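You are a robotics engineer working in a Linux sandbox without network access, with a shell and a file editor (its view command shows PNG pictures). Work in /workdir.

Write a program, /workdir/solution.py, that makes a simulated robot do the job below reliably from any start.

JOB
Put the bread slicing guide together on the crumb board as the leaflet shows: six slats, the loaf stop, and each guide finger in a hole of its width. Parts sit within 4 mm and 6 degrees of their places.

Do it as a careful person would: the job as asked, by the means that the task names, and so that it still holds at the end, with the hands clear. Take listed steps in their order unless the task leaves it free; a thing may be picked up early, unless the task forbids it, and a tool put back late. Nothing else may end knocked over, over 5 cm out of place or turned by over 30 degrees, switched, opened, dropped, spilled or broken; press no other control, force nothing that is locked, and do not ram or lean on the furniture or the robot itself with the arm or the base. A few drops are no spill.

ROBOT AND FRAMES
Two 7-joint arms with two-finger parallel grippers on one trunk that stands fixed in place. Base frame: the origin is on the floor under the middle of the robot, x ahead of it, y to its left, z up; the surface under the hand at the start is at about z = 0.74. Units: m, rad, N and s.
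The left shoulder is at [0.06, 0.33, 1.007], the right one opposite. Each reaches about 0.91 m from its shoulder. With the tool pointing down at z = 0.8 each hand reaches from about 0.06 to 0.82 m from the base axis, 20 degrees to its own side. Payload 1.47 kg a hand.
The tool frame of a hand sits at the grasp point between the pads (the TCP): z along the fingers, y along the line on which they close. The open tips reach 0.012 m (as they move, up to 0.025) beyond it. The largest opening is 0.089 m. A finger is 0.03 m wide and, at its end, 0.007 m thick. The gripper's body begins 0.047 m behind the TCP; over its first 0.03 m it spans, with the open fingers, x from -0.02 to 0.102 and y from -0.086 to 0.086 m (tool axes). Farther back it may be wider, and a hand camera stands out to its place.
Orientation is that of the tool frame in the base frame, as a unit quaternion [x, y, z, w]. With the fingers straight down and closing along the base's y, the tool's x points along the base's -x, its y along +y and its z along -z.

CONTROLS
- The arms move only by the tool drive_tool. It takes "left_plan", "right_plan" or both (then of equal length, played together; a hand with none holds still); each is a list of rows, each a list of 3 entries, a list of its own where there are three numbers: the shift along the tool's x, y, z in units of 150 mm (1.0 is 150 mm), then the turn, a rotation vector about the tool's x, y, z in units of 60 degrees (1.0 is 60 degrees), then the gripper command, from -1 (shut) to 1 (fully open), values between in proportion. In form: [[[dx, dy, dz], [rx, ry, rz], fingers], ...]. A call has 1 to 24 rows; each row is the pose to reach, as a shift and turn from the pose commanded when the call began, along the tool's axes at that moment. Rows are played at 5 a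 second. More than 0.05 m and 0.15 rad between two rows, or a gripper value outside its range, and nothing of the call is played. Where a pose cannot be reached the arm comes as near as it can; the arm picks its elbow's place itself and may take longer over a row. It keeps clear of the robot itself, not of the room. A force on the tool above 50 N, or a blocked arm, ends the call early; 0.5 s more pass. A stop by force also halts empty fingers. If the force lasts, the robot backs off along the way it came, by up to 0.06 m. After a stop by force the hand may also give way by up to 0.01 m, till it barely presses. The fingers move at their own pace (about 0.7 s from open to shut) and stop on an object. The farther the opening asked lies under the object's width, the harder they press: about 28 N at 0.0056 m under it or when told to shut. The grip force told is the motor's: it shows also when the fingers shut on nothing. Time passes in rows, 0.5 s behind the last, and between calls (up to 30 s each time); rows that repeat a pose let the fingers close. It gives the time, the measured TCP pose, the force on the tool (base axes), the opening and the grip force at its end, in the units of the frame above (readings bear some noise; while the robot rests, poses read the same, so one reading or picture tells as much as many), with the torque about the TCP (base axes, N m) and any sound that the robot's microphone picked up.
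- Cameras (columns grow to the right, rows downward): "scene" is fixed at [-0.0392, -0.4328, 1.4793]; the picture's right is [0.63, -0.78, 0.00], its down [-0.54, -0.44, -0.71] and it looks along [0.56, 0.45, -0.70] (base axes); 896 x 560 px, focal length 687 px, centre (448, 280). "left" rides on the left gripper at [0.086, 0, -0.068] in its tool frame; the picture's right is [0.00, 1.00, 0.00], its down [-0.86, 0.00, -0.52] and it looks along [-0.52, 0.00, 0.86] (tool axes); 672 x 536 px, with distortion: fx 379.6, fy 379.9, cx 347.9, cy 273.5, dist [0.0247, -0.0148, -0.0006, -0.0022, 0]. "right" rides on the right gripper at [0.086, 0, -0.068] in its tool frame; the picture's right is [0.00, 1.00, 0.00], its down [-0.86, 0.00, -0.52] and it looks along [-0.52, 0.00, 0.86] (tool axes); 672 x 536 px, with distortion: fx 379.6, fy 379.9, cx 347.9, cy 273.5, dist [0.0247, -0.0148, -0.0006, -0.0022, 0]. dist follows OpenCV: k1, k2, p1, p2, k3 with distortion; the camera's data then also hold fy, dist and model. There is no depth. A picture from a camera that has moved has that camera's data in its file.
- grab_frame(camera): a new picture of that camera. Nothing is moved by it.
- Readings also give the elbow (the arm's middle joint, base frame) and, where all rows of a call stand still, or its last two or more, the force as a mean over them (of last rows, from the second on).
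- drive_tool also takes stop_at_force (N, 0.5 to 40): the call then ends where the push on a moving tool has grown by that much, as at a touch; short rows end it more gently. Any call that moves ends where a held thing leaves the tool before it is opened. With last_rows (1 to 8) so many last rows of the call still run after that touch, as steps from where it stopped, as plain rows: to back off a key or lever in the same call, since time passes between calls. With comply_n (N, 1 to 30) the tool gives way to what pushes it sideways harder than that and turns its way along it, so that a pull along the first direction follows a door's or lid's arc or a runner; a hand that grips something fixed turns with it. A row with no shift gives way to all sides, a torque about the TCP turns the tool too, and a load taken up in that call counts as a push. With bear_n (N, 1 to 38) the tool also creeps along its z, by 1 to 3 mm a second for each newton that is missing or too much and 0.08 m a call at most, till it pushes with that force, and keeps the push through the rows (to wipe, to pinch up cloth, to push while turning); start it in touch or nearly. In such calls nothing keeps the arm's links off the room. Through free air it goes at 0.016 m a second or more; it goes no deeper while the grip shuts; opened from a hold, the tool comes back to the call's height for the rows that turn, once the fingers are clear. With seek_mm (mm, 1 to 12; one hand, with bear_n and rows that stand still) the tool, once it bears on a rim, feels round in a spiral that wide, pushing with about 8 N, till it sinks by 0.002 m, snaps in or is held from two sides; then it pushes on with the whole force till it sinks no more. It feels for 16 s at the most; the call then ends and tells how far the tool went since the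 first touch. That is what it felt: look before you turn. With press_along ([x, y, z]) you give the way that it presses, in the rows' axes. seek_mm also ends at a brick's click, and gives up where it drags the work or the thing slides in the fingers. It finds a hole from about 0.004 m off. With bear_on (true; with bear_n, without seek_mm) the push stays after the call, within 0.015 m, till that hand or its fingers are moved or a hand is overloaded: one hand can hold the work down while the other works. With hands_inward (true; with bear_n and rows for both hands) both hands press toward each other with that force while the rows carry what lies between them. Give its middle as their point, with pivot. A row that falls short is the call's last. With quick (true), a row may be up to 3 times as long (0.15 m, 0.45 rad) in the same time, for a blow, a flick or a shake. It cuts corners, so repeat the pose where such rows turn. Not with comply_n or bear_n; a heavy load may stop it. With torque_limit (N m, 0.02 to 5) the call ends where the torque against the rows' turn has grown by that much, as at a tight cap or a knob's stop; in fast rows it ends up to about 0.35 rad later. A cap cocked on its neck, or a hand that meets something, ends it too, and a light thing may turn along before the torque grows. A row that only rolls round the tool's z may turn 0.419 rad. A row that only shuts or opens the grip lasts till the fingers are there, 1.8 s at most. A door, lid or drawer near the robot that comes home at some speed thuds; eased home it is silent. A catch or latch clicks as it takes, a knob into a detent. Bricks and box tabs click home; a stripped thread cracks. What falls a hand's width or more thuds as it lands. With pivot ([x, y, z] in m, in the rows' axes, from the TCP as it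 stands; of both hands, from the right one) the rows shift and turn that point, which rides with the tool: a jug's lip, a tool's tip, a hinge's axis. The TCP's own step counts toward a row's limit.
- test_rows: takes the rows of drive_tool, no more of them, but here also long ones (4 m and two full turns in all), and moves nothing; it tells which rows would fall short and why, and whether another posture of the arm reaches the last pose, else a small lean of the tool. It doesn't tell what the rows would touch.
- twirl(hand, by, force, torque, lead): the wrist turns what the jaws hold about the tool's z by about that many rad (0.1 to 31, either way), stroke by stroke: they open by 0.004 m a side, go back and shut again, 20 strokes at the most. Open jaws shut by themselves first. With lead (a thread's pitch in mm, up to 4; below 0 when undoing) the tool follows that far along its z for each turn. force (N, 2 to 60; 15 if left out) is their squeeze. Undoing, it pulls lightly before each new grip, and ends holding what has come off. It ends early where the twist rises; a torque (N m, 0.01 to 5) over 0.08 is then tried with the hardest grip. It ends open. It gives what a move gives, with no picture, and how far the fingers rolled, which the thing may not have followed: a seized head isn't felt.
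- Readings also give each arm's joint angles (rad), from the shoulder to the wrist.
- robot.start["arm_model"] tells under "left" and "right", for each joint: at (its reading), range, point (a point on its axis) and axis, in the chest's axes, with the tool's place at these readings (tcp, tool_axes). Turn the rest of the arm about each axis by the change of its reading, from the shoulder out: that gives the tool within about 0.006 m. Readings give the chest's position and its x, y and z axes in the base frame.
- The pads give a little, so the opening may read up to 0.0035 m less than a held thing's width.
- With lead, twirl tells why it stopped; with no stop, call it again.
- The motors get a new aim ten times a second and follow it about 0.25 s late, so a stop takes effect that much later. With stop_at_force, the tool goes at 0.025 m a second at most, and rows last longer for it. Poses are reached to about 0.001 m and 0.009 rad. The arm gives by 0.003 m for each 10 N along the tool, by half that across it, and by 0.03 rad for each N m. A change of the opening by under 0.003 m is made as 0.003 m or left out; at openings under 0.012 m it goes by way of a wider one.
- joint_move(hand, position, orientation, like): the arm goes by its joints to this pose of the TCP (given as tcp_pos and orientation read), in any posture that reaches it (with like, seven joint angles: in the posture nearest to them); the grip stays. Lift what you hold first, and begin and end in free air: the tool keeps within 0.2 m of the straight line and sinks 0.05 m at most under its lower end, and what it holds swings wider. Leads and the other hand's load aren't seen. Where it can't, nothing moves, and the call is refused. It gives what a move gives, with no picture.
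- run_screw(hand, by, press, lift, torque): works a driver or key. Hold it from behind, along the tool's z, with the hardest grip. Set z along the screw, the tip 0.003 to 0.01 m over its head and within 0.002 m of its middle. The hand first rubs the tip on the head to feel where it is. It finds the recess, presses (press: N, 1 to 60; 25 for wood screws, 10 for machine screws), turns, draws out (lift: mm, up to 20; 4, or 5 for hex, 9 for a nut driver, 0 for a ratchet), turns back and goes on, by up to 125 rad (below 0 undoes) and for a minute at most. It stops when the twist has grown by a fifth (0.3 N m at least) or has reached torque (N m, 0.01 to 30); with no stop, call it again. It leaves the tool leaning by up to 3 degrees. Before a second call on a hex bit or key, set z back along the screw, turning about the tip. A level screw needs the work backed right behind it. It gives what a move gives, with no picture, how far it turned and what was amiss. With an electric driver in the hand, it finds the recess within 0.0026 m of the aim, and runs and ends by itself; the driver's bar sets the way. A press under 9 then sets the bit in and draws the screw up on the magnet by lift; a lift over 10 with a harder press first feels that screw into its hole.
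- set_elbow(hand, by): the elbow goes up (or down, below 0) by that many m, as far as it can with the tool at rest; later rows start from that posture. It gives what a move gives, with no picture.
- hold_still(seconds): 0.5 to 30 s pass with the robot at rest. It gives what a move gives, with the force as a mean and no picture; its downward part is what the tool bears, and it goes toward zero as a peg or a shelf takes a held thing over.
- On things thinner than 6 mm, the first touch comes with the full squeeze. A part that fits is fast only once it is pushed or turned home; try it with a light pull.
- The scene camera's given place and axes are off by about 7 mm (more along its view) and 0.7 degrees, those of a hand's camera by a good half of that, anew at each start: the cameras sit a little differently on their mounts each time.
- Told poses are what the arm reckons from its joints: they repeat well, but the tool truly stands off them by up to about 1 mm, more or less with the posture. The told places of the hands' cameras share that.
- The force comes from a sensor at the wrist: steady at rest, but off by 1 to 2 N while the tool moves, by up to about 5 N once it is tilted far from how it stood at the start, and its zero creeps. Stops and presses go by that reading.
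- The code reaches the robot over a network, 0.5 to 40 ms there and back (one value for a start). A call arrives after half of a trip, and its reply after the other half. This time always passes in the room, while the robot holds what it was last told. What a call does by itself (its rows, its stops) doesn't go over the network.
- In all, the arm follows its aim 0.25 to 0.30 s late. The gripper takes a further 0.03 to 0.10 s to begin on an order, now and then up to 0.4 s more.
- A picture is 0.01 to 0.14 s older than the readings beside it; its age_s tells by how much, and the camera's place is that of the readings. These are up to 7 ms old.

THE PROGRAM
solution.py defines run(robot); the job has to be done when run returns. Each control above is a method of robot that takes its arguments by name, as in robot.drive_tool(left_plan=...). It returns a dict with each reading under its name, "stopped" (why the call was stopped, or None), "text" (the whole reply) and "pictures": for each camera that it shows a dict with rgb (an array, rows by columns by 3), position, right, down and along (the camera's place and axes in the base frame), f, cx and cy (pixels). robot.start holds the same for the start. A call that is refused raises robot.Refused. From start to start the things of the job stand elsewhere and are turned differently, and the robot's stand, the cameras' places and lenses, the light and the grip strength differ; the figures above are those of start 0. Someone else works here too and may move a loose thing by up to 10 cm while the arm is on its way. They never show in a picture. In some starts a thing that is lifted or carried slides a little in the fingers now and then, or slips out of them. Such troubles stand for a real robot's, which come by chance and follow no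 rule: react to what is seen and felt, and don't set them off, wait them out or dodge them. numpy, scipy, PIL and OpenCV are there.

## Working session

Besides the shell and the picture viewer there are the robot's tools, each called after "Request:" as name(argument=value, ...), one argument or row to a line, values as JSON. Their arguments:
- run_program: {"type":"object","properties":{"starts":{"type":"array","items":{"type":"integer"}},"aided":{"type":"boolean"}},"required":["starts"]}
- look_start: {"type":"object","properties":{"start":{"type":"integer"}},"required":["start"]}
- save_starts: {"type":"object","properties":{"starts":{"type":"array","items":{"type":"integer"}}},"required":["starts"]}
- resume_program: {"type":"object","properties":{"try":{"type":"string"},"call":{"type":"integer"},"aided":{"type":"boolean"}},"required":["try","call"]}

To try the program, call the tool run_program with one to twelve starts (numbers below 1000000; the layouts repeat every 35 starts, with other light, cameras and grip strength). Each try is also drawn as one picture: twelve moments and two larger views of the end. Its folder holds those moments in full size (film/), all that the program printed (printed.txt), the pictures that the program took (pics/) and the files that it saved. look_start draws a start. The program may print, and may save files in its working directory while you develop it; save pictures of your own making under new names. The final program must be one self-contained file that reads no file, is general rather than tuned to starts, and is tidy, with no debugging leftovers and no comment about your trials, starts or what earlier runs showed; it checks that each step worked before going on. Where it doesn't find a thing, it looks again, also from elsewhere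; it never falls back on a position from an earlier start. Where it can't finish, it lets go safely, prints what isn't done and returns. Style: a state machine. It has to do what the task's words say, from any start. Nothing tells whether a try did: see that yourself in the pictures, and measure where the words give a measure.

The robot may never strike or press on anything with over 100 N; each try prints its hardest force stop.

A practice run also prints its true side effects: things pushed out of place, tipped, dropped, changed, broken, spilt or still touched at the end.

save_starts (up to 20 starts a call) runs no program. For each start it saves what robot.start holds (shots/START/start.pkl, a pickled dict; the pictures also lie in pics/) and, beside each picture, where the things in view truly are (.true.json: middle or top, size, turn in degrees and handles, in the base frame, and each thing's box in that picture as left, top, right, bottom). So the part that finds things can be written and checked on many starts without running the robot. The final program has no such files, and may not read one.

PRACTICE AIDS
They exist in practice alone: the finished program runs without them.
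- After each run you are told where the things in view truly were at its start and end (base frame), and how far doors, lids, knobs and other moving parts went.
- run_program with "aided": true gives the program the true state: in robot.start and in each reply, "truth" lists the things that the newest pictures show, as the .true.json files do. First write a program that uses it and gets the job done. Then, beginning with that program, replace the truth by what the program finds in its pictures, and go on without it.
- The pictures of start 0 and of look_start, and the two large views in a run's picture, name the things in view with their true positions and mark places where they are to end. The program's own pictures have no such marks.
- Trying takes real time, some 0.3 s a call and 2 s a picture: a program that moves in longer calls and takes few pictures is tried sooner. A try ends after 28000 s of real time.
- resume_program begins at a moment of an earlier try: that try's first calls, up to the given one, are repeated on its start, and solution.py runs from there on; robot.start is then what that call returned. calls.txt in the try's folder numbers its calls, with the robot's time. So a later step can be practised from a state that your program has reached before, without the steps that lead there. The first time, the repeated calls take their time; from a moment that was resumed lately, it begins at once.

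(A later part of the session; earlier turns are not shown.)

View /workdir/pics/m6.png

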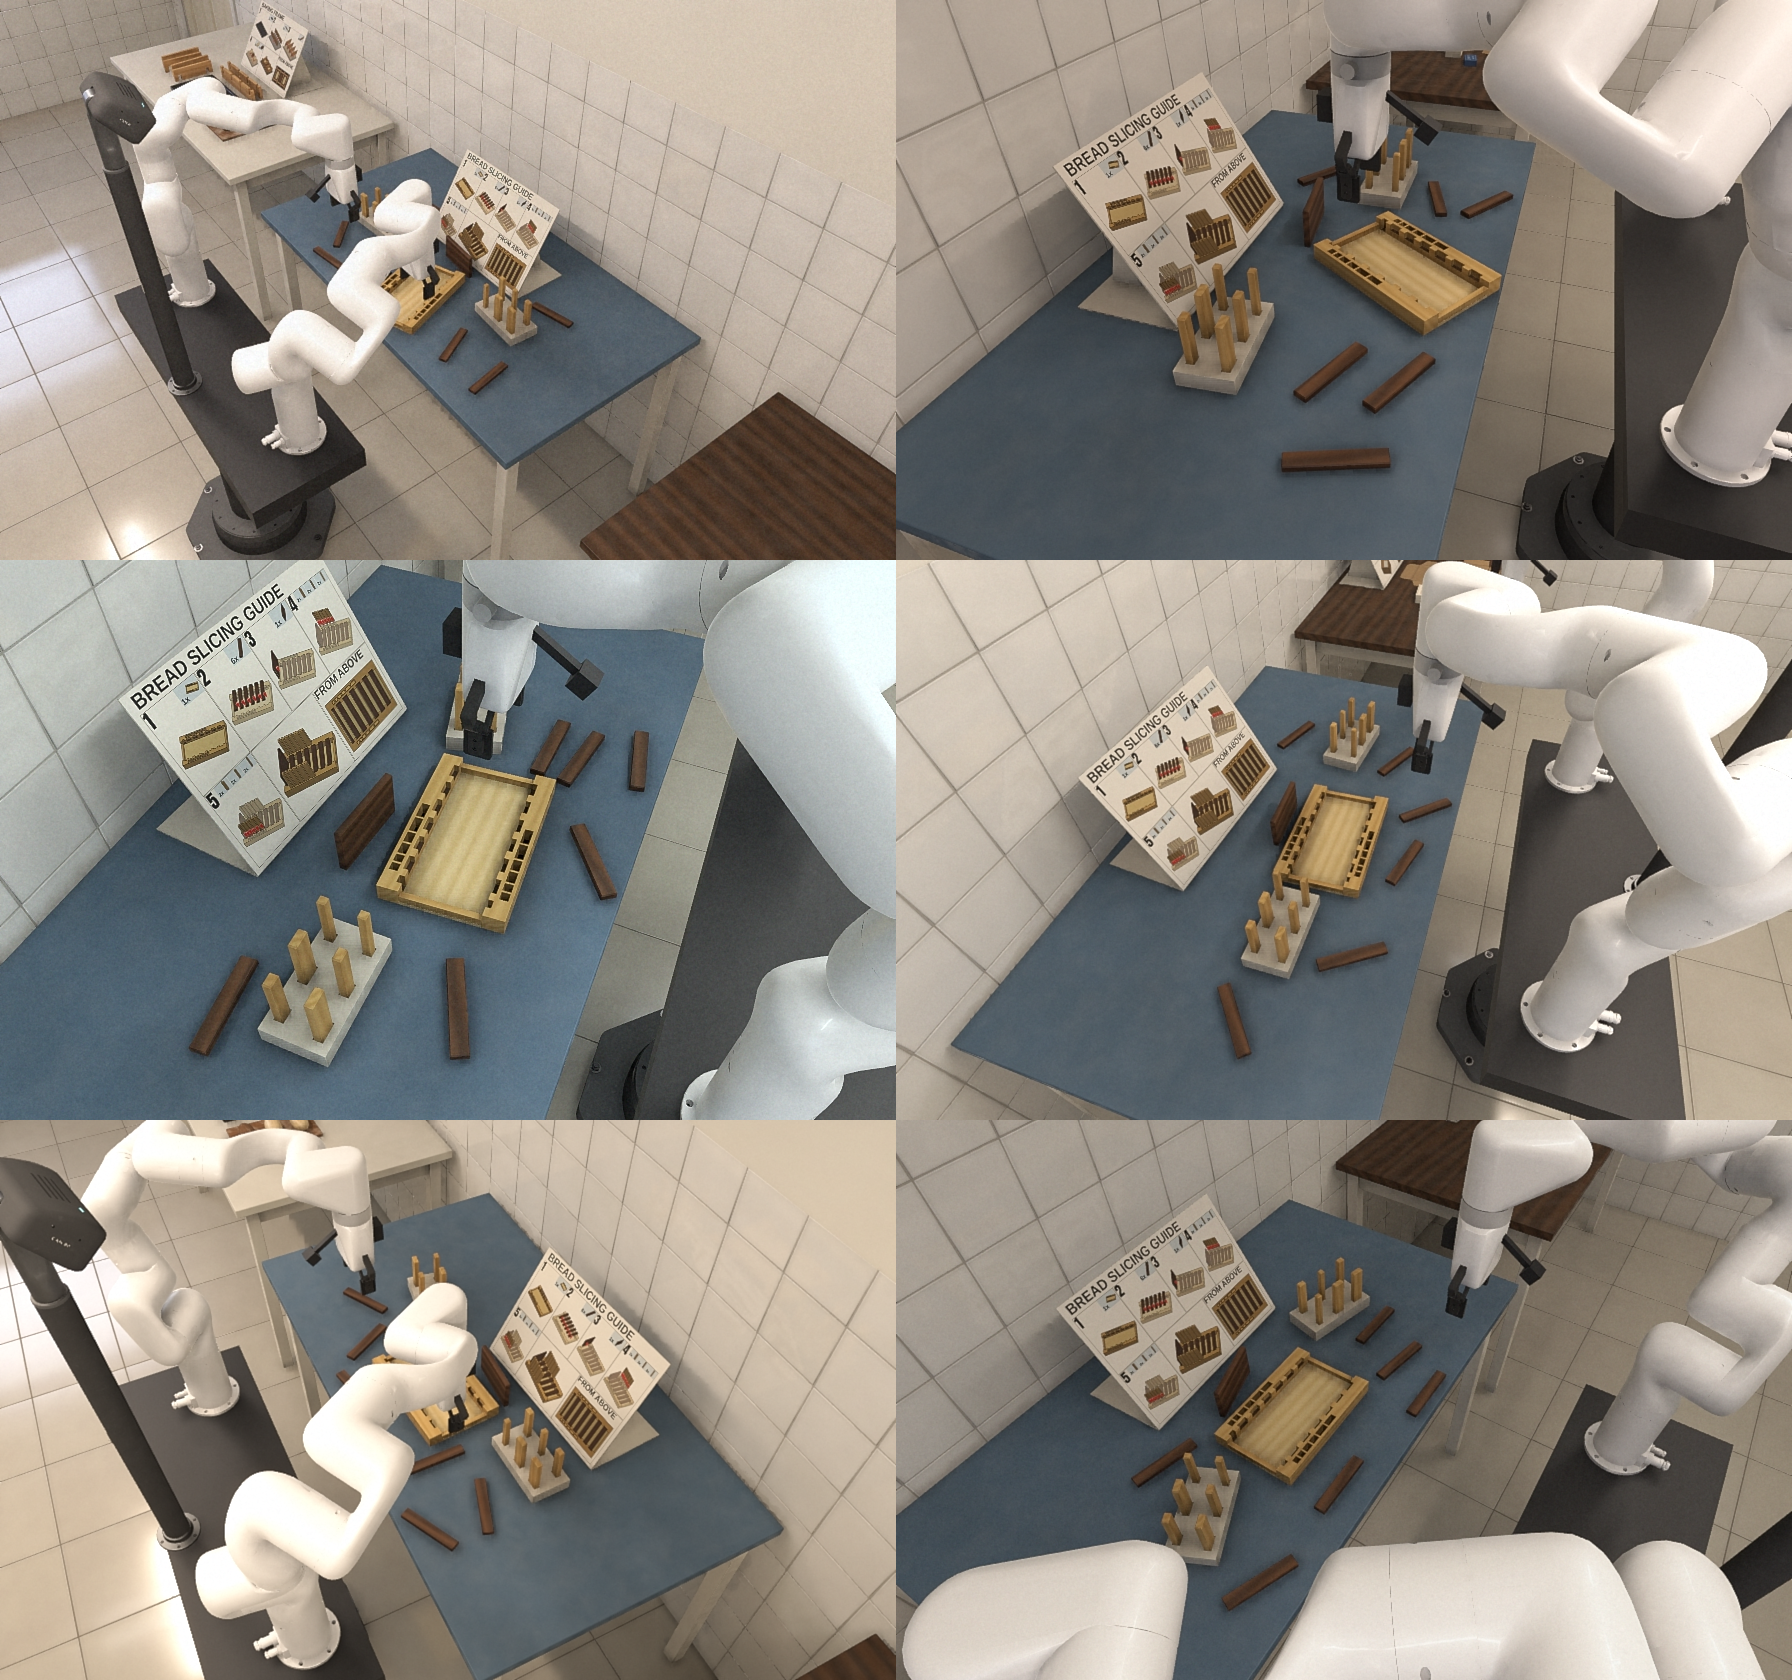

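```bash
cd /workdir; cat > survey.py <<'EOF'
import json,pickle,glob,sys
import numpy as np, cv2
tiles=[]
for s in range(35):
    st=pickle.load(open(f'shots/{s}/start.pkl','rb'))
    th={}
    for c in ['scene','left','right']:
        for t in json.load(open(f'shots/{s}/pics/000_{c}.true.json'))['things']:
            th[(t['name'],tuple(t['centre']))]=t
    im=np.full((200,280,3),255,np.uint8)
    S=220
    def P(x,y): return (int(140-y*S),int(200-(x-0.15)*S))
    for k,t in th.items():
        a=np.radians(t['yaw']); R=np.array([[np.cos(a),-np.sin(a)],[np.sin(a),np.cos(a)]])
        pts=[np.array(t['centre'][:2])+R@(np.array(t['size'][:2])*q/2) for q in ([1,1],[1,-1],[-1,-1],[-1,1])]
        col={'board slat':(0,0,120),'crumb board':(0,160,220),'loaf stop':(200,0,0)}.get(t['name'],(0,120,0))
        cv2.fillPoly(im,[np.array([P(*p) for p in pts])],col)
        if t['name']=='crumb board':
            c=np.array(t['centre'][:2]); cv2.line(im,P(*c),P(*(c+R@[-0.14,0])),(0,0,0),1); B=t
        if t['name']=='loaf stop': L=t
    for sy in (.33,-.33):
        cv2.circle(im,P(0.06,sy),int(0.75*S),(180,180,180),1)
    cv2.putText(im,str(s),(2,14),0,0.5,(0,0,0))
    cv2.rectangle(im,(0,0),(279,199),(0,0,0))
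    tiles.append(im)
    sl=[t for t in th.values() if t['name']=='board slat']
    far=max(min(np.hypot(t['centre'][0]-.06,t['centre'][1]-sy) for sy in(.33,-.33)) for t in sl)
    print(s,len(th),'board',B['centre'],B['yaw'],'stop',L['centre'],L['yaw'],'far slat %.3f'%far,'ymax',max(abs(t['centre'][1]) for t in sl),'L',st['left_tcp_pos'],'R',st['right_tcp_pos'], set(t['name'] for t in th.values())-{'board slat','crumb board','loaf stop','narrow guide finger','medium guide finger','wide guide finger'} or '')
m=np.vstack([np.hstack(tiles[i:i+5]) for i in range(0,35,5)])
cv2.imwrite('pics/layouts.png',m)
EOF
python3 survey.py
```

```text
0 16 board [0.409, -0.019, 0.756] -4.0 stop [0.639, 0.064, 0.78] -11.0 far slat 0.693 ymax 0.29 L [0.4359, 0.155, 1.0446] R [0.425, -0.2815, 1.0405] 
1 16 board [0.645, 0.173, 0.756] -86.0 stop [0.803, 0.082, 0.78] 11.0 far slat 0.556 ymax 0.404 L [0.4148, 0.2054, 1.0469] R [0.4821, -0.6274, 1.0148] 
2 16 board [0.561, 0.022, 0.756] -96.0 stop [0.727, 0.031, 0.78] 17.0 far slat 0.685 ymax 0.433 L [0.3754, 0.1101, 1.0793] R [0.406, -0.2219, 1.0434] 
3 16 board [0.588, -0.014, 0.756] -90.0 stop [0.719, 0.055, 0.78] 2.0 far slat 0.493 ymax 0.422 L [0.3721, 0.1237, 1.0788] R [0.364, -0.2858, 1.0922] 
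4 16 board [0.518, 0.119, 0.756] 86.0 stop [0.66, 0.043, 0.78] -7.0 far slat 0.512 ymax 0.379 L [0.432, 0.1659, 1.0224] R [0.4324, -0.165, 1.0735] 
5 16 board [0.574, -0.02, 0.756] -91.0 stop [0.695, -0.058, 0.78] -2.0 far slat 0.785 ymax 0.363 L [0.4766, 0.1229, 0.9956] R [0.4274, -0.3339, 1.0726] 
6 16 board [0.58, -0.073, 0.756] 20.0 stop [0.772, -0.041, 0.78] -5.0 far slat 0.831 ymax 0.464 L [0.4569, 0.0736, 1.0252] R [0.4203, -0.329, 1.0462] 
7 16 board [0.53, 0.093, 0.756] 149.0 stop [0.734, 0.002, 0.78] 9.0 far slat 0.743 ymax 0.51 L [0.5721, 0.2172, 0.9848] R [0.4266, -0.1795, 1.0136] 
8 16 board [0.492, 0.064, 0.756] -86.0 stop [0.636, 0.117, 0.78] -5.0 far slat 0.621 ymax 0.434 L [0.444, 0.1291, 1.0458] R [0.4082, -0.2181, 1.0864] 
9 16 board [0.56, 0.066, 0.756] -88.0 stop [0.685, 0.053, 0.78] 3.0 far slat 0.731 ymax 0.513 L [0.3783, 0.1019, 1.0768] R [0.3197, -0.6355, 1.013] 
10 16 board [0.538, 0.112, 0.756] -85.0 stop [0.673, 0.059, 0.78] -4.0 far slat 0.469 ymax 0.468 L [0.4158, 0.2028, 1.082] R [0.4342, -0.1604, 1.0373] 
11 16 board [0.645, -0.054, 0.756] -91.0 stop [0.787, -0.034, 0.78] 16.0 far slat 0.745 ymax 0.372 L [0.4098, 0.5247, 1.0787] R [0.3957, -0.2397, 1.0522] 
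12 16 board [0.536, 0.091, 0.756] -88.0 stop [0.677, 0.14, 0.78] 15.0 far slat 0.511 ymax 0.5 L [0.5894, 0.2864, 1.0032] R [0.4341, -0.1596, 1.0576] 
13 16 board [0.592, 0.059, 0.756] -100.0 stop [0.739, 0.053, 0.78] 3.0 far slat 0.567 ymax 0.364 L [0.4467, 0.1206, 1.0478] R [0.4233, -0.1867, 1.0736] 
14 16 board [0.601, 0.077, 0.756] -93.0 stop [0.727, 0.146, 0.78] -1.0 far slat 0.776 ymax 0.357 L [0.4301, 0.1711, 1.058] R [0.4556, -0.2201, 1.0102] 
15 16 board [0.592, 0.072, 0.756] -90.0 stop [0.75, 0.091, 0.78] -18.0 far slat 0.557 ymax 0.395 L [0.4927, 0.206, 0.9942] R [0.4424, -0.1381, 1.0126] 
16 16 board [0.538, -0.01, 0.756] 162.0 stop [0.736, -0.08, 0.78] 12.0 far slat 0.802 ymax 0.338 L [0.452, 0.0992, 0.9923] R [0.4352, -0.3163, 1.0022] 
17 16 board [0.433, 0.094, 0.756] -83.0 stop [0.596, 0.159, 0.78] -6.0 far slat 0.742 ymax 0.409 L [0.4828, 0.2708, 0.9861] R [0.5797, -0.207, 0.9873] 
18 16 board [0.538, 0.063, 0.756] 175.0 stop [0.775, 0.123, 0.78] -4.0 far slat 0.718 ymax 0.334 L [0.4826, 0.2286, 1.0037] R [0.4241, -0.1844, 1.0274] 
19 16 board [0.616, 0.003, 0.756] -92.0 stop [0.795, -0.036, 0.78] 13.0 far slat 0.532 ymax 0.325 L [0.4582, 0.0665, 0.9866] R [0.4778, -0.304, 1.0043] 
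20 16 board [0.595, 0.059, 0.756] -91.0 stop [0.761, 0.127, 0.78] 0.0 far slat 0.747 ymax 0.45 L [0.3768, 0.1079, 1.0643] R [0.5104, -0.3065, 1.0052] 
21 16 board [0.598, 0.014, 0.756] -93.0 stop [0.752, -0.051, 0.78] -18.0 far slat 0.568 ymax 0.427 L [0.4411, 0.14, 1.0179] R [0.3924, -0.2458, 1.0448] 
22 16 board [0.534, -0.073, 0.756] -94.0 stop [0.691, -0.12, 0.78] -27.0 far slat 0.675 ymax 0.357 L [0.4595, 0.0548, 1.0099] R [0.3838, -0.2576, 1.0858] 
23 16 board [0.527, -0.022, 0.756] -95.0 stop [0.678, -0.025, 0.78] 1.0 far slat 0.675 ymax 0.361 L [0.4471, 0.1203, 1.0312] R [0.5051, -0.3518, 0.9977] 
24 16 board [0.5, 0.123, 0.756] -169.0 stop [0.722, 0.106, 0.78] -16.0 far slat 0.731 ymax 0.512 L [0.4143, 0.2064, 1.0209] R [0.4435, -0.1316, 1.0428] 
25 16 board [0.538, 0.04, 0.756] 150.0 stop [0.755, 0.002, 0.78] -8.0 far slat 0.538 ymax 0.431 L [0.4752, 0.6357, 1.0203] R [0.4225, -0.1892, 1.029] 
26 16 board [0.593, -0.034, 0.756] -30.0 stop [0.783, 0.041, 0.78] -3.0 far slat 0.782 ymax 0.5 L [0.389, 0.0465, 1.0935] R [0.4566, -0.2766, 0.9927] 
27 16 board [0.595, 0.053, 0.756] -122.0 stop [0.778, -0.024, 0.78] -2.0 far slat 0.579 ymax 0.42 L [0.44, 0.1442, 0.9845] R [0.4114, -0.2119, 1.0783] 
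28 16 board [0.549, 0.048, 0.756] 88.0 stop [0.717, -0.005, 0.78] -23.0 far slat 0.701 ymax 0.499 L [0.461, 0.6549, 1.0281] R [0.4291, -0.1738, 1.0783] 
29 16 board [0.583, -0.012, 0.756] 6.0 stop [0.801, -0.028, 0.78] 16.0 far slat 0.792 ymax 0.304 L [0.4548, 0.0861, 1.0305] R [0.3902, -0.2477, 1.0734] 
30 16 board [0.542, 0.108, 0.756] -20.0 stop [0.741, 0.16, 0.78] -12.0 far slat 0.564 ymax 0.5 L [0.4106, 0.2129, 1.0655] R [0.4155, -0.204, 1.0194] 
31 16 board [0.459, -0.008, 0.756] -99.0 stop [0.678, -0.019, 0.78] -3.0 far slat 0.639 ymax 0.417 L [0.3784, 0.1024, 1.0696] R [0.4095, -0.2165, 1.0809] 
32 16 board [0.512, -0.057, 0.756] -91.0 stop [0.665, -0.056, 0.78] 4.0 far slat 0.416 ymax 0.491 L [0.5276, 0.1014, 0.9853] R [0.417, -0.3207, 1.0918] 
33 16 board [0.583, 0.054, 0.756] 37.0 stop [0.787, 0.162, 0.78] 11.0 far slat 0.730 ymax 0.342 L [0.3637, 0.1462, 1.0845] R [0.4478, -0.2473, 1.0127] 
34 16 board [0.574, -0.055, 0.756] 83.0 stop [0.747, -0.056, 0.78] -37.0 far slat 0.612 ymax 0.45 L [0.4533, 0.0931, 1.0263] R [0.4264, -0.3143, 1.0198] 
```

View /workdir/pics/layouts.png

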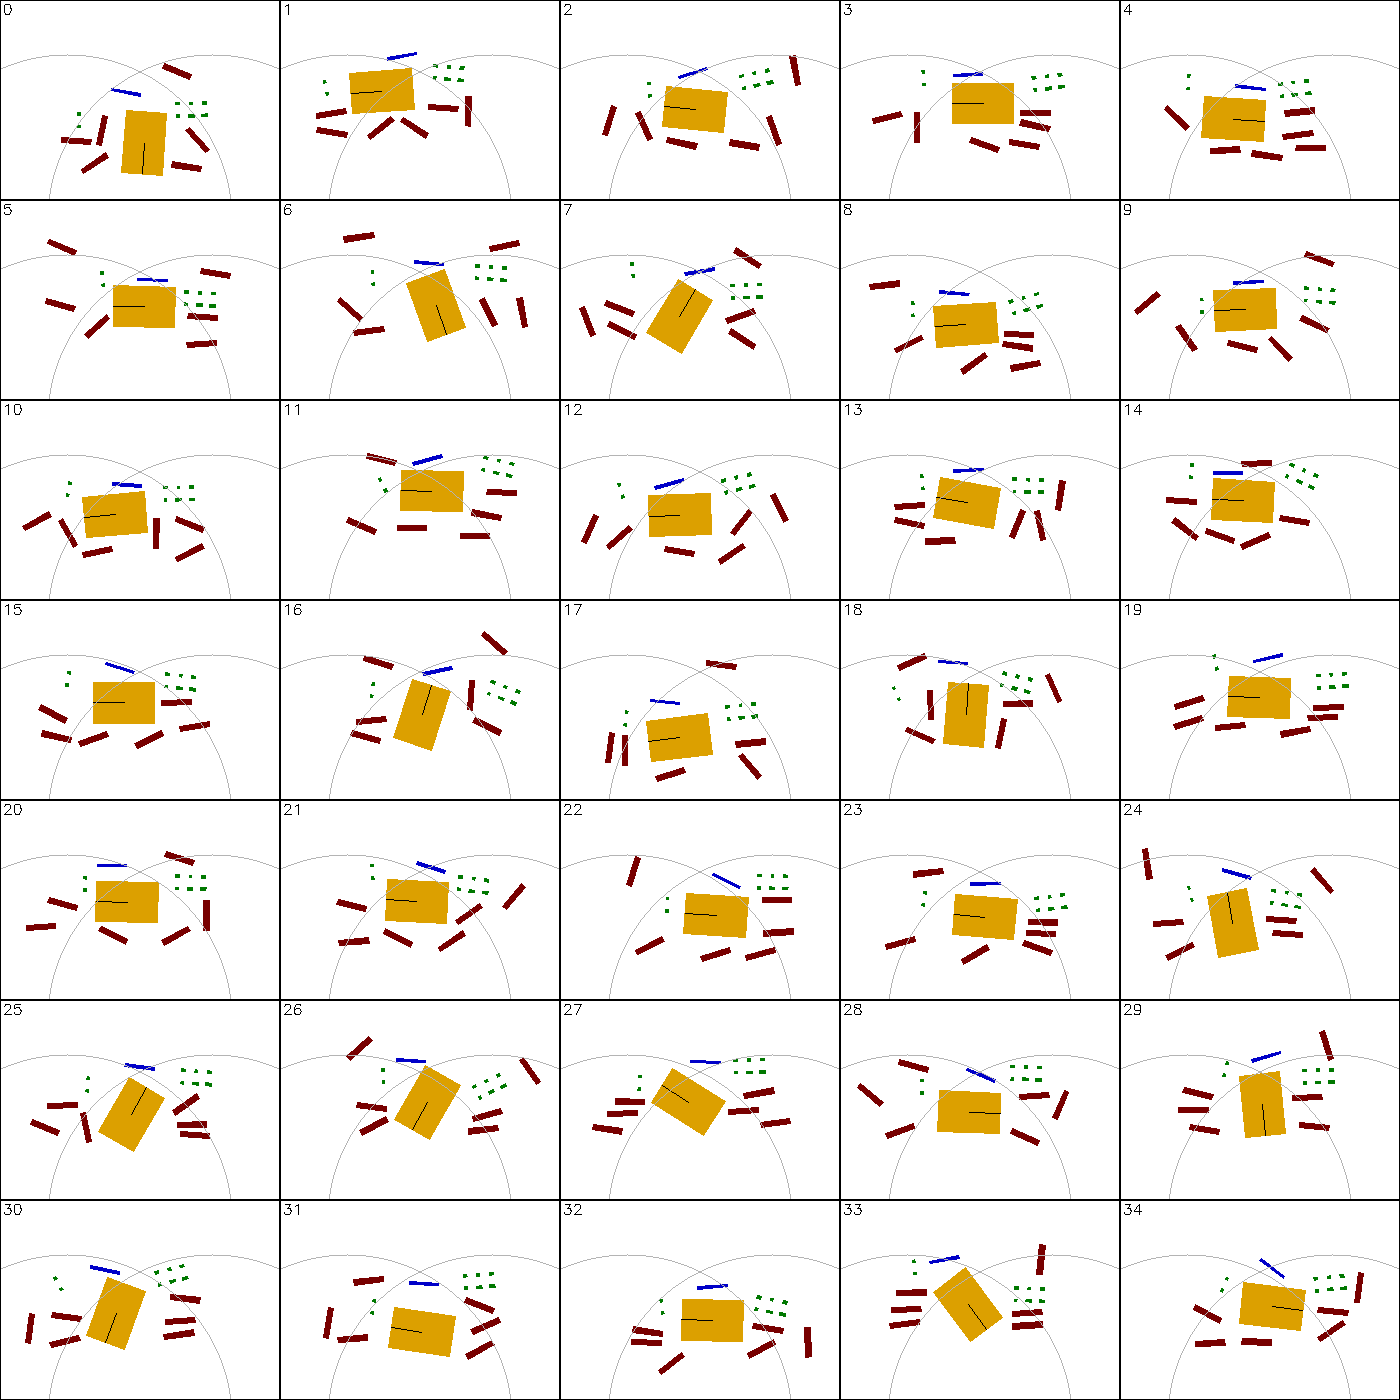

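```bash
cd /workdir; cat > explib.py <<'EOF'
import numpy as np, cv2, time, pickle
from scipy.spatial.transform import Rotation as Rot, Slerp
def tool_R(yaw=0., tilt=0.):
    # yaw deg about base z; tilt deg about tool y (positive: fingers lean toward tool +x)
    R0=np.diag([-1.,1,-1])
    return Rot.from_euler('z',yaw,degrees=True).as_matrix()@R0@Rot.from_euler('y',tilt,degrees=True).as_matrix()
class H:
    def __init__(s,robot):
        s.r=robot; s.last=robot.start; s.n=0
        s.cmd={h:(np.array(s.last[h+'_tcp_pos']),Rot.from_quat(s.last[h+'_orientation']).as_matrix()) for h in('left','right')}
        s.g={'left':1.,'right':1.}
    def move(s,h,p,R,g=None,step=0.04,astep=0.13,**kw):
        if g is not None: s.g[h]=g
        p=np.array(p,float)
        while True:
            p0,R0=s.cmd[h]
            d=R0.T@(p-p0); rv=Rot.from_matrix(R0.T@R).as_rotvec()
            n=max(1,int(np.ceil(max(np.linalg.norm(d)/step,np.linalg.norm(rv)/astep))))
            m=min(n,24)
            rows=[[list(d*k/n/0.15),list(rv*k/n/np.radians(60)),s.g[h]] for k in range(1,m+1)]
            t=time.time()
            s.last=s.r.drive_tool(**{h+'_plan':rows},**kw)
            s.cmd[h]=(p0+R0@d*m/n,R0@Rot.from_rotvec(rv*m/n).as_matrix())
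            if m==n: break
        print(h,'->',p,'at',s.last[h+'_tcp_pos'],s.last['stopped'],list(s.last.get('pictures',{}).keys()),'%.2f'%(time.time()-t))
        return s.last
    def pic(s,h,name):
        r=s.r.grab_frame(camera=h); P=r['pictures'][h]
        cv2.imwrite(name+'.png',P['rgb'][...,::-1]); pickle.dump({k:v for k,v in r.items() if k!='pictures'}|{'pic':dict(P)},open(name+'.pkl','wb'))
        return r
EOF
cat explib.py > solution.py; cat >> solution.py <<'EOF'
def run(robot):
    h=H(robot)
    print(robot.start.keys())
    h.move('right',[0.42,-0.35,1.04],tool_R(0))
    r=h.move('left',[0.62,0.05,1.0],tool_R(0,-20))
    print(r['text'])
    r=h.pic('left','leaf1'); print(r['text'])
    h.move('left',[0.66,0.10,0.96],tool_R(0,-30)); h.pic('left','leaf2')
    h.move('left',[0.66,-0.03,0.96],tool_R(0,-30)); h.pic('left','leaf3')
    h.move('left',[0.45,-0.02,0.98],tool_R(0,15)); h.pic('left','b1')
    h.move('left',[0.42,-0.02,0.88],tool_R(0,20)); h.pic('left','b2')
    h.move('left',[0.35,0.05,0.84],tool_R(0,20)); h.pic('left','b3')
    h.move('left',[0.45,0.05,0.84],tool_R(0,20)); h.pic('left','b4')
    h.move('left',[0.55,0.0,0.86],tool_R(0,20)); h.pic('left','b5')
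    h.move('left',[0.42,0.0,0.88],tool_R(90,0)); h.pic('left','b6')
    h.move('left',[0.42,0.0,0.88],tool_R(0,0)); h.pic('left','b7')
    h.move('left',[0.42,0.0,0.88],tool_R(-90,0)); r=h.pic('left','b8')
    print(r['text'])
    print(robot.test_rows(left_plan=[[[3,0,0],[0,0,0],1],[[-4,0,0],[0,0,0],1]])['text'])
    h.move('left',[0.42,0.2,1.0],tool_R(0,0))
EOF
```

```text
(no output)
```

Request:
run_program(
  starts=[0],
  aided=true,
)

```text
start 0: the program ran to its end; ended at 27 s after 25 calls; force stops 0; side effects: none; picture: runs/004_start0/film.png
truly, at the start (base frame, m): crumb board middle [0.409, -0.019, 0.756], turned -4.0 degrees; board slat middle [0.317, 0.205, 0.746], turned 33.0 degrees; board slat middle [0.422, -0.262, 0.746], turned 132.0 degrees; board slat middle [0.419, 0.29, 0.746], turned -4.0 degrees; board slat middle [0.734, -0.168, 0.746], turned 158.0 degrees; board slat middle [0.467, 0.173, 0.746], turned 78.0 degrees; board slat middle [0.301, -0.211, 0.746], turned -9.0 degrees; loaf stop middle [0.639, 0.064, 0.78], turned -11.0 degrees; narrow guide finger middle [0.589, -0.232, 0.798], turned -89.0 degrees; narrow guide finger middle [0.532, -0.173, 0.798], turned -89.0 degrees; medium guide finger middle [0.588, -0.172, 0.798], turned -89.0 degrees; medium guide finger middle [0.591, -0.292, 0.798], turned -89.0 degrees; wide guide finger middle [0.535, -0.293, 0.798], turned -89.0 degrees; wide guide finger middle [0.533, -0.233, 0.798], turned -89.0 degrees; narrow guide finger middle [0.484, 0.278, 0.798], turned -92.0 degrees; narrow guide finger middle [0.54, 0.277, 0.798], turned -92.0 degrees
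truly, at the end (base frame, m): crumb board middle [0.409, -0.019, 0.756], turned -4.0 degrees; board slat middle [0.317, 0.205, 0.746], turned 33.0 degrees; board slat middle [0.422, -0.262, 0.746], turned 132.0 degrees; board slat middle [0.419, 0.29, 0.746], turned -4.0 degrees; board slat middle [0.734, -0.168, 0.746], turned 158.0 degrees; board slat middle [0.467, 0.173, 0.746], turned 78.0 degrees; board slat middle [0.301, -0.211, 0.746], turned -9.0 degrees; loaf stop middle [0.639, 0.064, 0.78], turned -11.0 degrees; narrow guide finger middle [0.589, -0.232, 0.798], turned -89.0 degrees; narrow guide finger middle [0.532, -0.173, 0.798], turned -89.0 degrees; medium guide finger middle [0.588, -0.172, 0.798], turned -89.0 degrees; medium guide finger middle [0.591, -0.292, 0.798], turned -89.0 degrees; wide guide finger middle [0.535, -0.293, 0.798], turned -89.0 degrees; wide guide finger middle [0.533, -0.233, 0.798], turned -89.0 degrees; narrow guide finger middle [0.484, 0.278, 0.798], turned -92.0 degrees; narrow guide finger middle [0.54, 0.277, 0.798], turned -92.0 degrees
dict_keys(['stopped', 'text', 'time', 'left_tcp_pos', 'left_orientation', 'left_force', 'left_ft_torque', 'left_gripper_width', 'left_grip_force', 'left_joint angles', 'left_elbow', 'right_tcp_pos', 'right_orientation', 'right_force', 'right_ft_torque', 'right_gripper_width', 'right_grip_force', 'right_joint angles', 'right_elbow', 'chest position', 'chest axes', 'truth', 'pictures', 'arm_model'])
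right -> [ 0.42 -0.35  1.04] at [0.4197, -0.3504, 1.0404] None [] 0.60
left -> [0.62 0.05 1.  ] at [0.6199, 0.0498, 1.0005] None [] 1.18
time: 3.5
left_tcp_pos: [0.6199, 0.0498, 1.0005]
left_orientation: [-0.001, 0.985, -0.001, 0.173]
left_force: [-0.2, 0.0, -0.1]
left_ft_torque: [0.0, -0.02, 0.01]
left_gripper_width: 0.0888
left_grip_force: 0.0
left_joint angles: [0.689, 0.295, -0.202, 1.681, -0.138, 0.871, -2.564]
left_elbow: [0.1699, 0.2531, 1.2719]
right_tcp_pos: [0.4199, -0.35, 1.0405]
right_orientation: [0.0, 1.0, -0.001, -0.001]
right_force: [0.0, -0.1, 0.3]
right_ft_torque: [0.01, 0.0, 0.02]
right_gripper_width: 0.0888
right_grip_force: 0.0
right_joint angles: [1.344, -0.922, -0.932, 2.164, -0.695, 1.627, -2.525]
right_elbow: [0.053, -0.548, 1.209]
left joints allow a turn about the tool's z of: [0.524, -6.283]
chest position: [0.0, -0.0001, 1.0071]
chest axes: [[1.0, 0.0, 0.0], [0.0, 1.0, 0.0], [0.0, 0.0, 1.0]]
taken
left -> [0.66 0.1  0.96] at [0.6601, 0.099, 0.9589] None [] 0.83
left -> [ 0.66 -0.03  0.96] at [0.6606, -0.0303, 0.9594] None [] 0.64
left -> [ 0.45 -0.02  0.98] at [0.4508, -0.0205, 0.9795] None [] 1.41
left -> [ 0.42 -0.02  0.88] at [0.4202, -0.0199, 0.8793] None [] 0.71
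left -> [0.35 0.05 0.84] at [0.3499, 0.0497, 0.8403] None [] 0.64
left -> [0.45 0.05 0.84] at [0.4506, 0.0496, 0.8402] None [] 0.66
left -> [0.55 0.   0.86] at [0.5498, 0.0001, 0.859] None [] 0.56
left -> [0.42 0.   0.88] at [0.4203, -0.0002, 0.8798] None [] 1.63
left -> [0.42 0.   0.88] at [0.4206, 0.0001, 0.8798] None [] 1.63
left -> [0.42 0.   0.88] at [0.4217, 0.0005, 0.8799] None [] 1.65
taken
left hand would fall short: row 1, 2 (row 1: joint 7 at its end (1 is at the shoulder); short by 0.439 m and 0.0 rad; no clear posture reaches the last pose from here)
left -> [0.42 0.2  1.  ] at [0.4083, 0.1998, 0.9998] None [] 1.62
```

```bash
cd /workdir/runs/004_start0; ls . pics film; cat calls.txt | cut -c1-200; python3 -c "
import cv2,numpy as np
ims=[cv2.rotate(cv2.imread(f'leaf{i}.png'),cv2.ROTATE_180) for i in (1,2,3)]
cv2.imwrite('/workdir/pics/leaf.png',np.hstack([cv2.resize(ims[0],None,fx=2,fy=2,interpolation=cv2.INTER_CUBIC)]))
ims=[cv2.imread(f'b{i}.png') for i in (1,2,3,4,5,6,7,8)]
cv2.imwrite('/workdir/pics/b.png',np.vstack([np.hstack(ims[:2]),np.hstack(ims[2:4])]))
cv2.imwrite('/workdir/pics/bb.png',np.vstack([np.hstack(ims[4:6]),np.hstack(ims[6:8])]))
"
```

```text
.:
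b1.pkl
b1.png
b2.pkl
b2.png
b3.pkl
b3.png
b4.pkl
b4.png
b5.pkl
b5.png
b6.pkl
b6.png
b7.pkl
b7.png
b8.pkl
b8.png
calls.txt
film
film.png
leaf1.pkl
leaf1.png
leaf2.pkl
leaf2.png
leaf3.pkl
leaf3.png
pics
printed.txt
solution.py

film:
00_0s.png
01_0s.png
02_5s.png
03_5s.png
04_11s.png
05_11s.png
06_17s.png
07_17s.png
08_24s.png
09_24s.png
10_27s.png
11_27s.png

pics:
000_left.json
000_left.png
000_right.json
000_right.png
000_scene.json
000_scene.png
003_left.json
003_left.png
006_left.json
006_left.png
008_left.json
008_left.png
010_left.json
010_left.png
013_left.json
013_left.png
015_left.json
015_left.png
017_left.json
017_left.png
019_left.json
019_left.png
022_left.json
022_left.png
024_left.json
024_left.png
027_left.json
027_left.png
1 1.0 s drive_tool
2 3.5 s drive_tool
3 3.5 s grab_frame
4 5.2 s drive_tool
5 5.2 s grab_frame
6 6.6 s drive_tool
7 6.6 s grab_frame
8 9.3 s drive_tool
9 9.3 s grab_frame
10 10.6 s drive_tool
11 10.6 s grab_frame
12 11.8 s drive_tool
13 11.8 s grab_frame
14 12.9 s drive_tool
15 12.9 s grab_frame
16 14.1 s drive_tool
17 14.1 s grab_frame
18 17.4 s drive_tool
19 17.4 s grab_frame
20 20.6 s drive_tool
21 20.6 s grab_frame
22 24.0 s drive_tool
23 24.0 s grab_frame
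24 24.0 s test_rows
25 27.2 s drive_tool
```

View /workdir/pics/leaf.png

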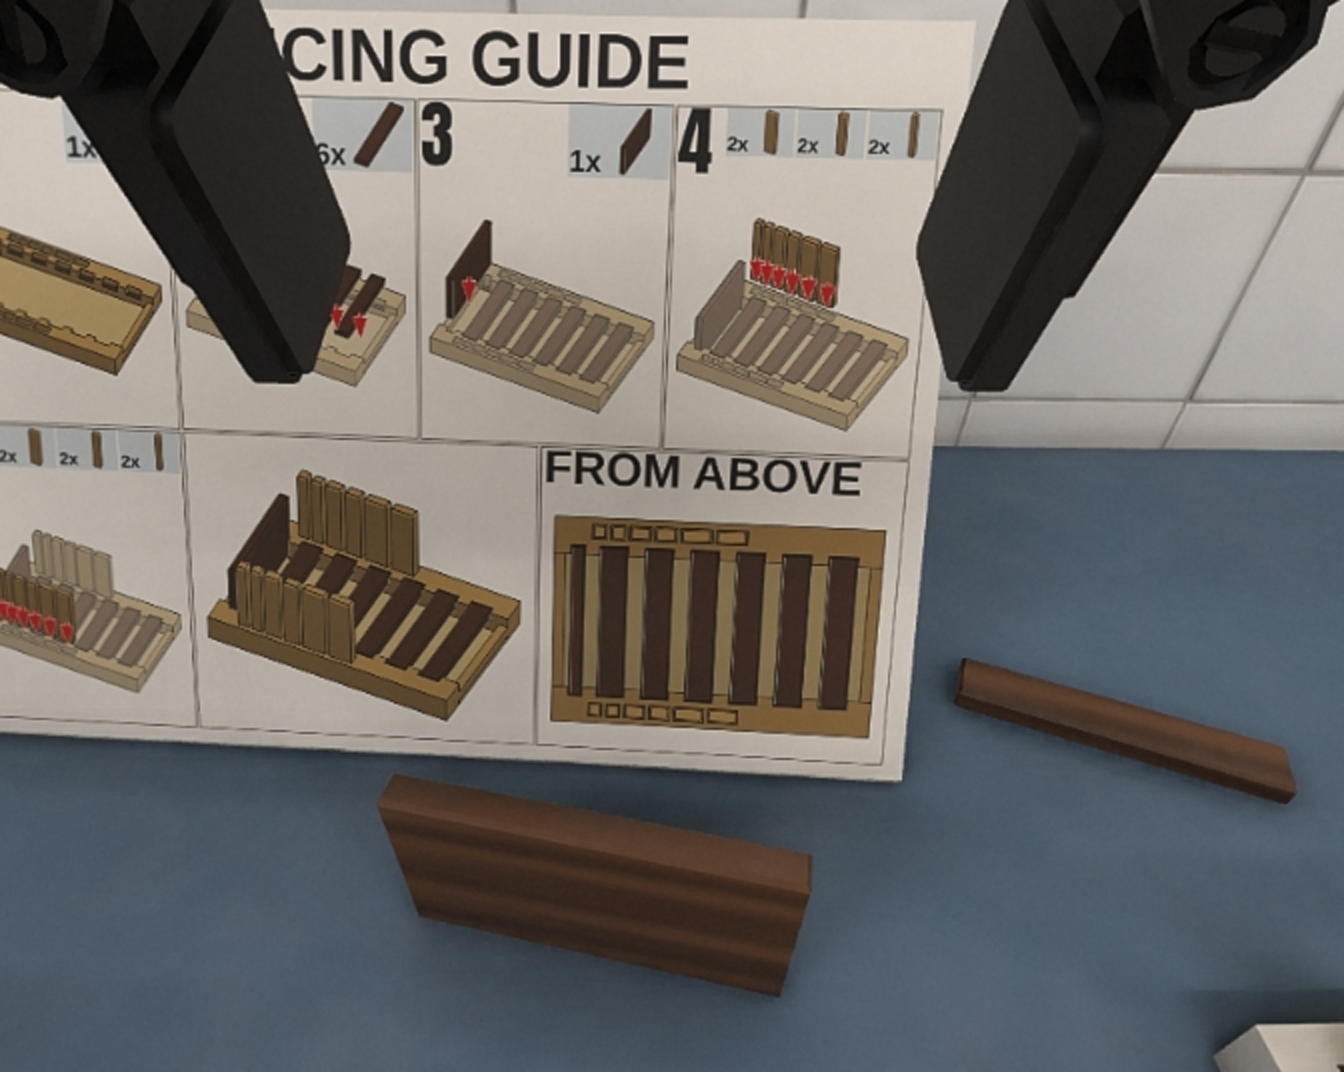

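View /workdir/pics/b.png

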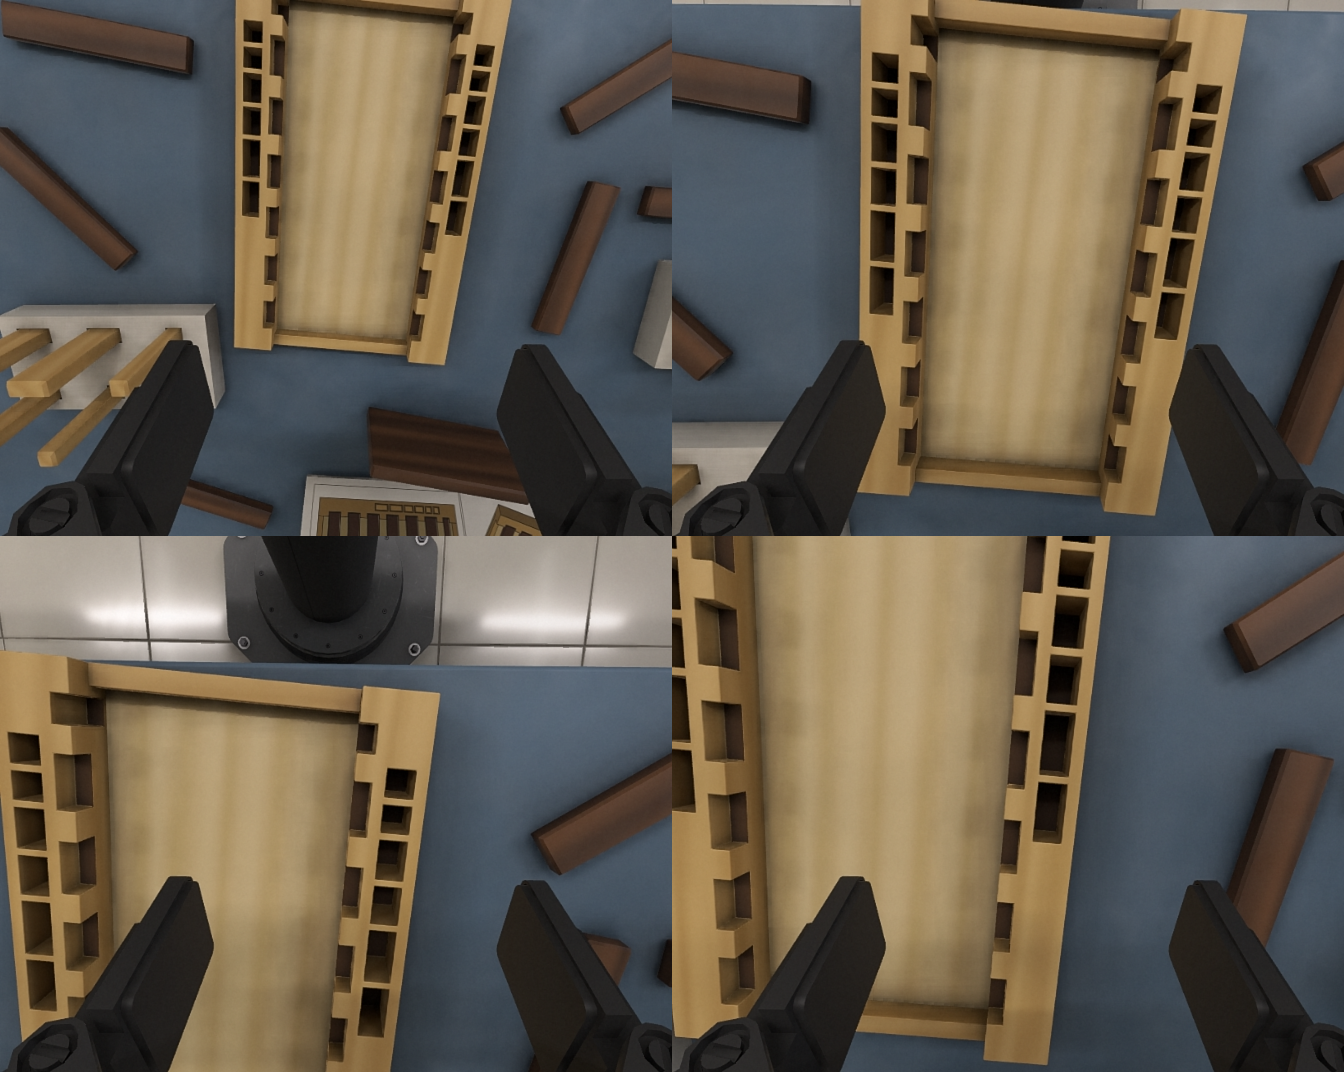

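```bash
cd /workdir; cat > vis0.py <<'EOF'
import numpy as np, cv2, pickle
def project(P,X):
    X=np.asarray(X,float)-P['position']
    z=X@P['along']; x=X@P['right']/z; y=X@P['down']/z
    if 'dist' in P:
        k1,k2,p1,p2,k3=P['dist']; r2=x*x+y*y; r=1+k1*r2+k2*r2*r2+k3*r2**3
        x,y=x*r+2*p1*x*y+p2*(r2+2*x*x), y*r+p1*(r2+2*y*y)+2*p2*x*y
    return np.stack([P['f']*x+P['cx'],P.get('fy',P['f'])*y+P['cy']],-1)
def rect(P,c,yaw,z,xr,yr,res):
    xs=np.arange(xr[0],xr[1],res); ys=np.arange(yr[1],yr[0],-res)
    gx,gy=np.meshgrid(xs,ys); a=np.radians(yaw)
    X=np.stack([c[0]+gx*np.cos(a)-gy*np.sin(a),c[1]+gx*np.sin(a)+gy*np.cos(a),np.full_like(gx,z)],-1)
    uv=project(P,X).astype(np.float32)
    return cv2.remap(P['rgb'],uv[...,0],uv[...,1],cv2.INTER_CUBIC)[...,::-1].copy()
EOF
python3 -c "
from vis0 import *
o=[]
for n in ('b2','b7'):
    P=pickle.load(open(f'runs/004_start0/{n}.pkl','rb'))['pic']
    im=rect(P,(0.409,-0.019),-4,0.772,(-0.15,0.15),(-0.1,0.1),0.00025)
    for x in range(-150,150,10):
        u=int((x+150)*4); cv2.line(im,(u,395),(u,405),(0,0,255)); 
        if x%20==0: cv2.putText(im,str(x),(u-12,420),0,0.4,(0,0,255))
    for y in range(-100,100,10):
        v=int((100-y)*4); cv2.line(im,(595,v),(605,v),(255,0,0)); cv2.putText(im,str(y),(610,v+4),0,0.4,(255,0,0))
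    o.append(im)
cv2.imwrite('pics/r.png',np.vstack(o))
"
```

```text
(no output)
```

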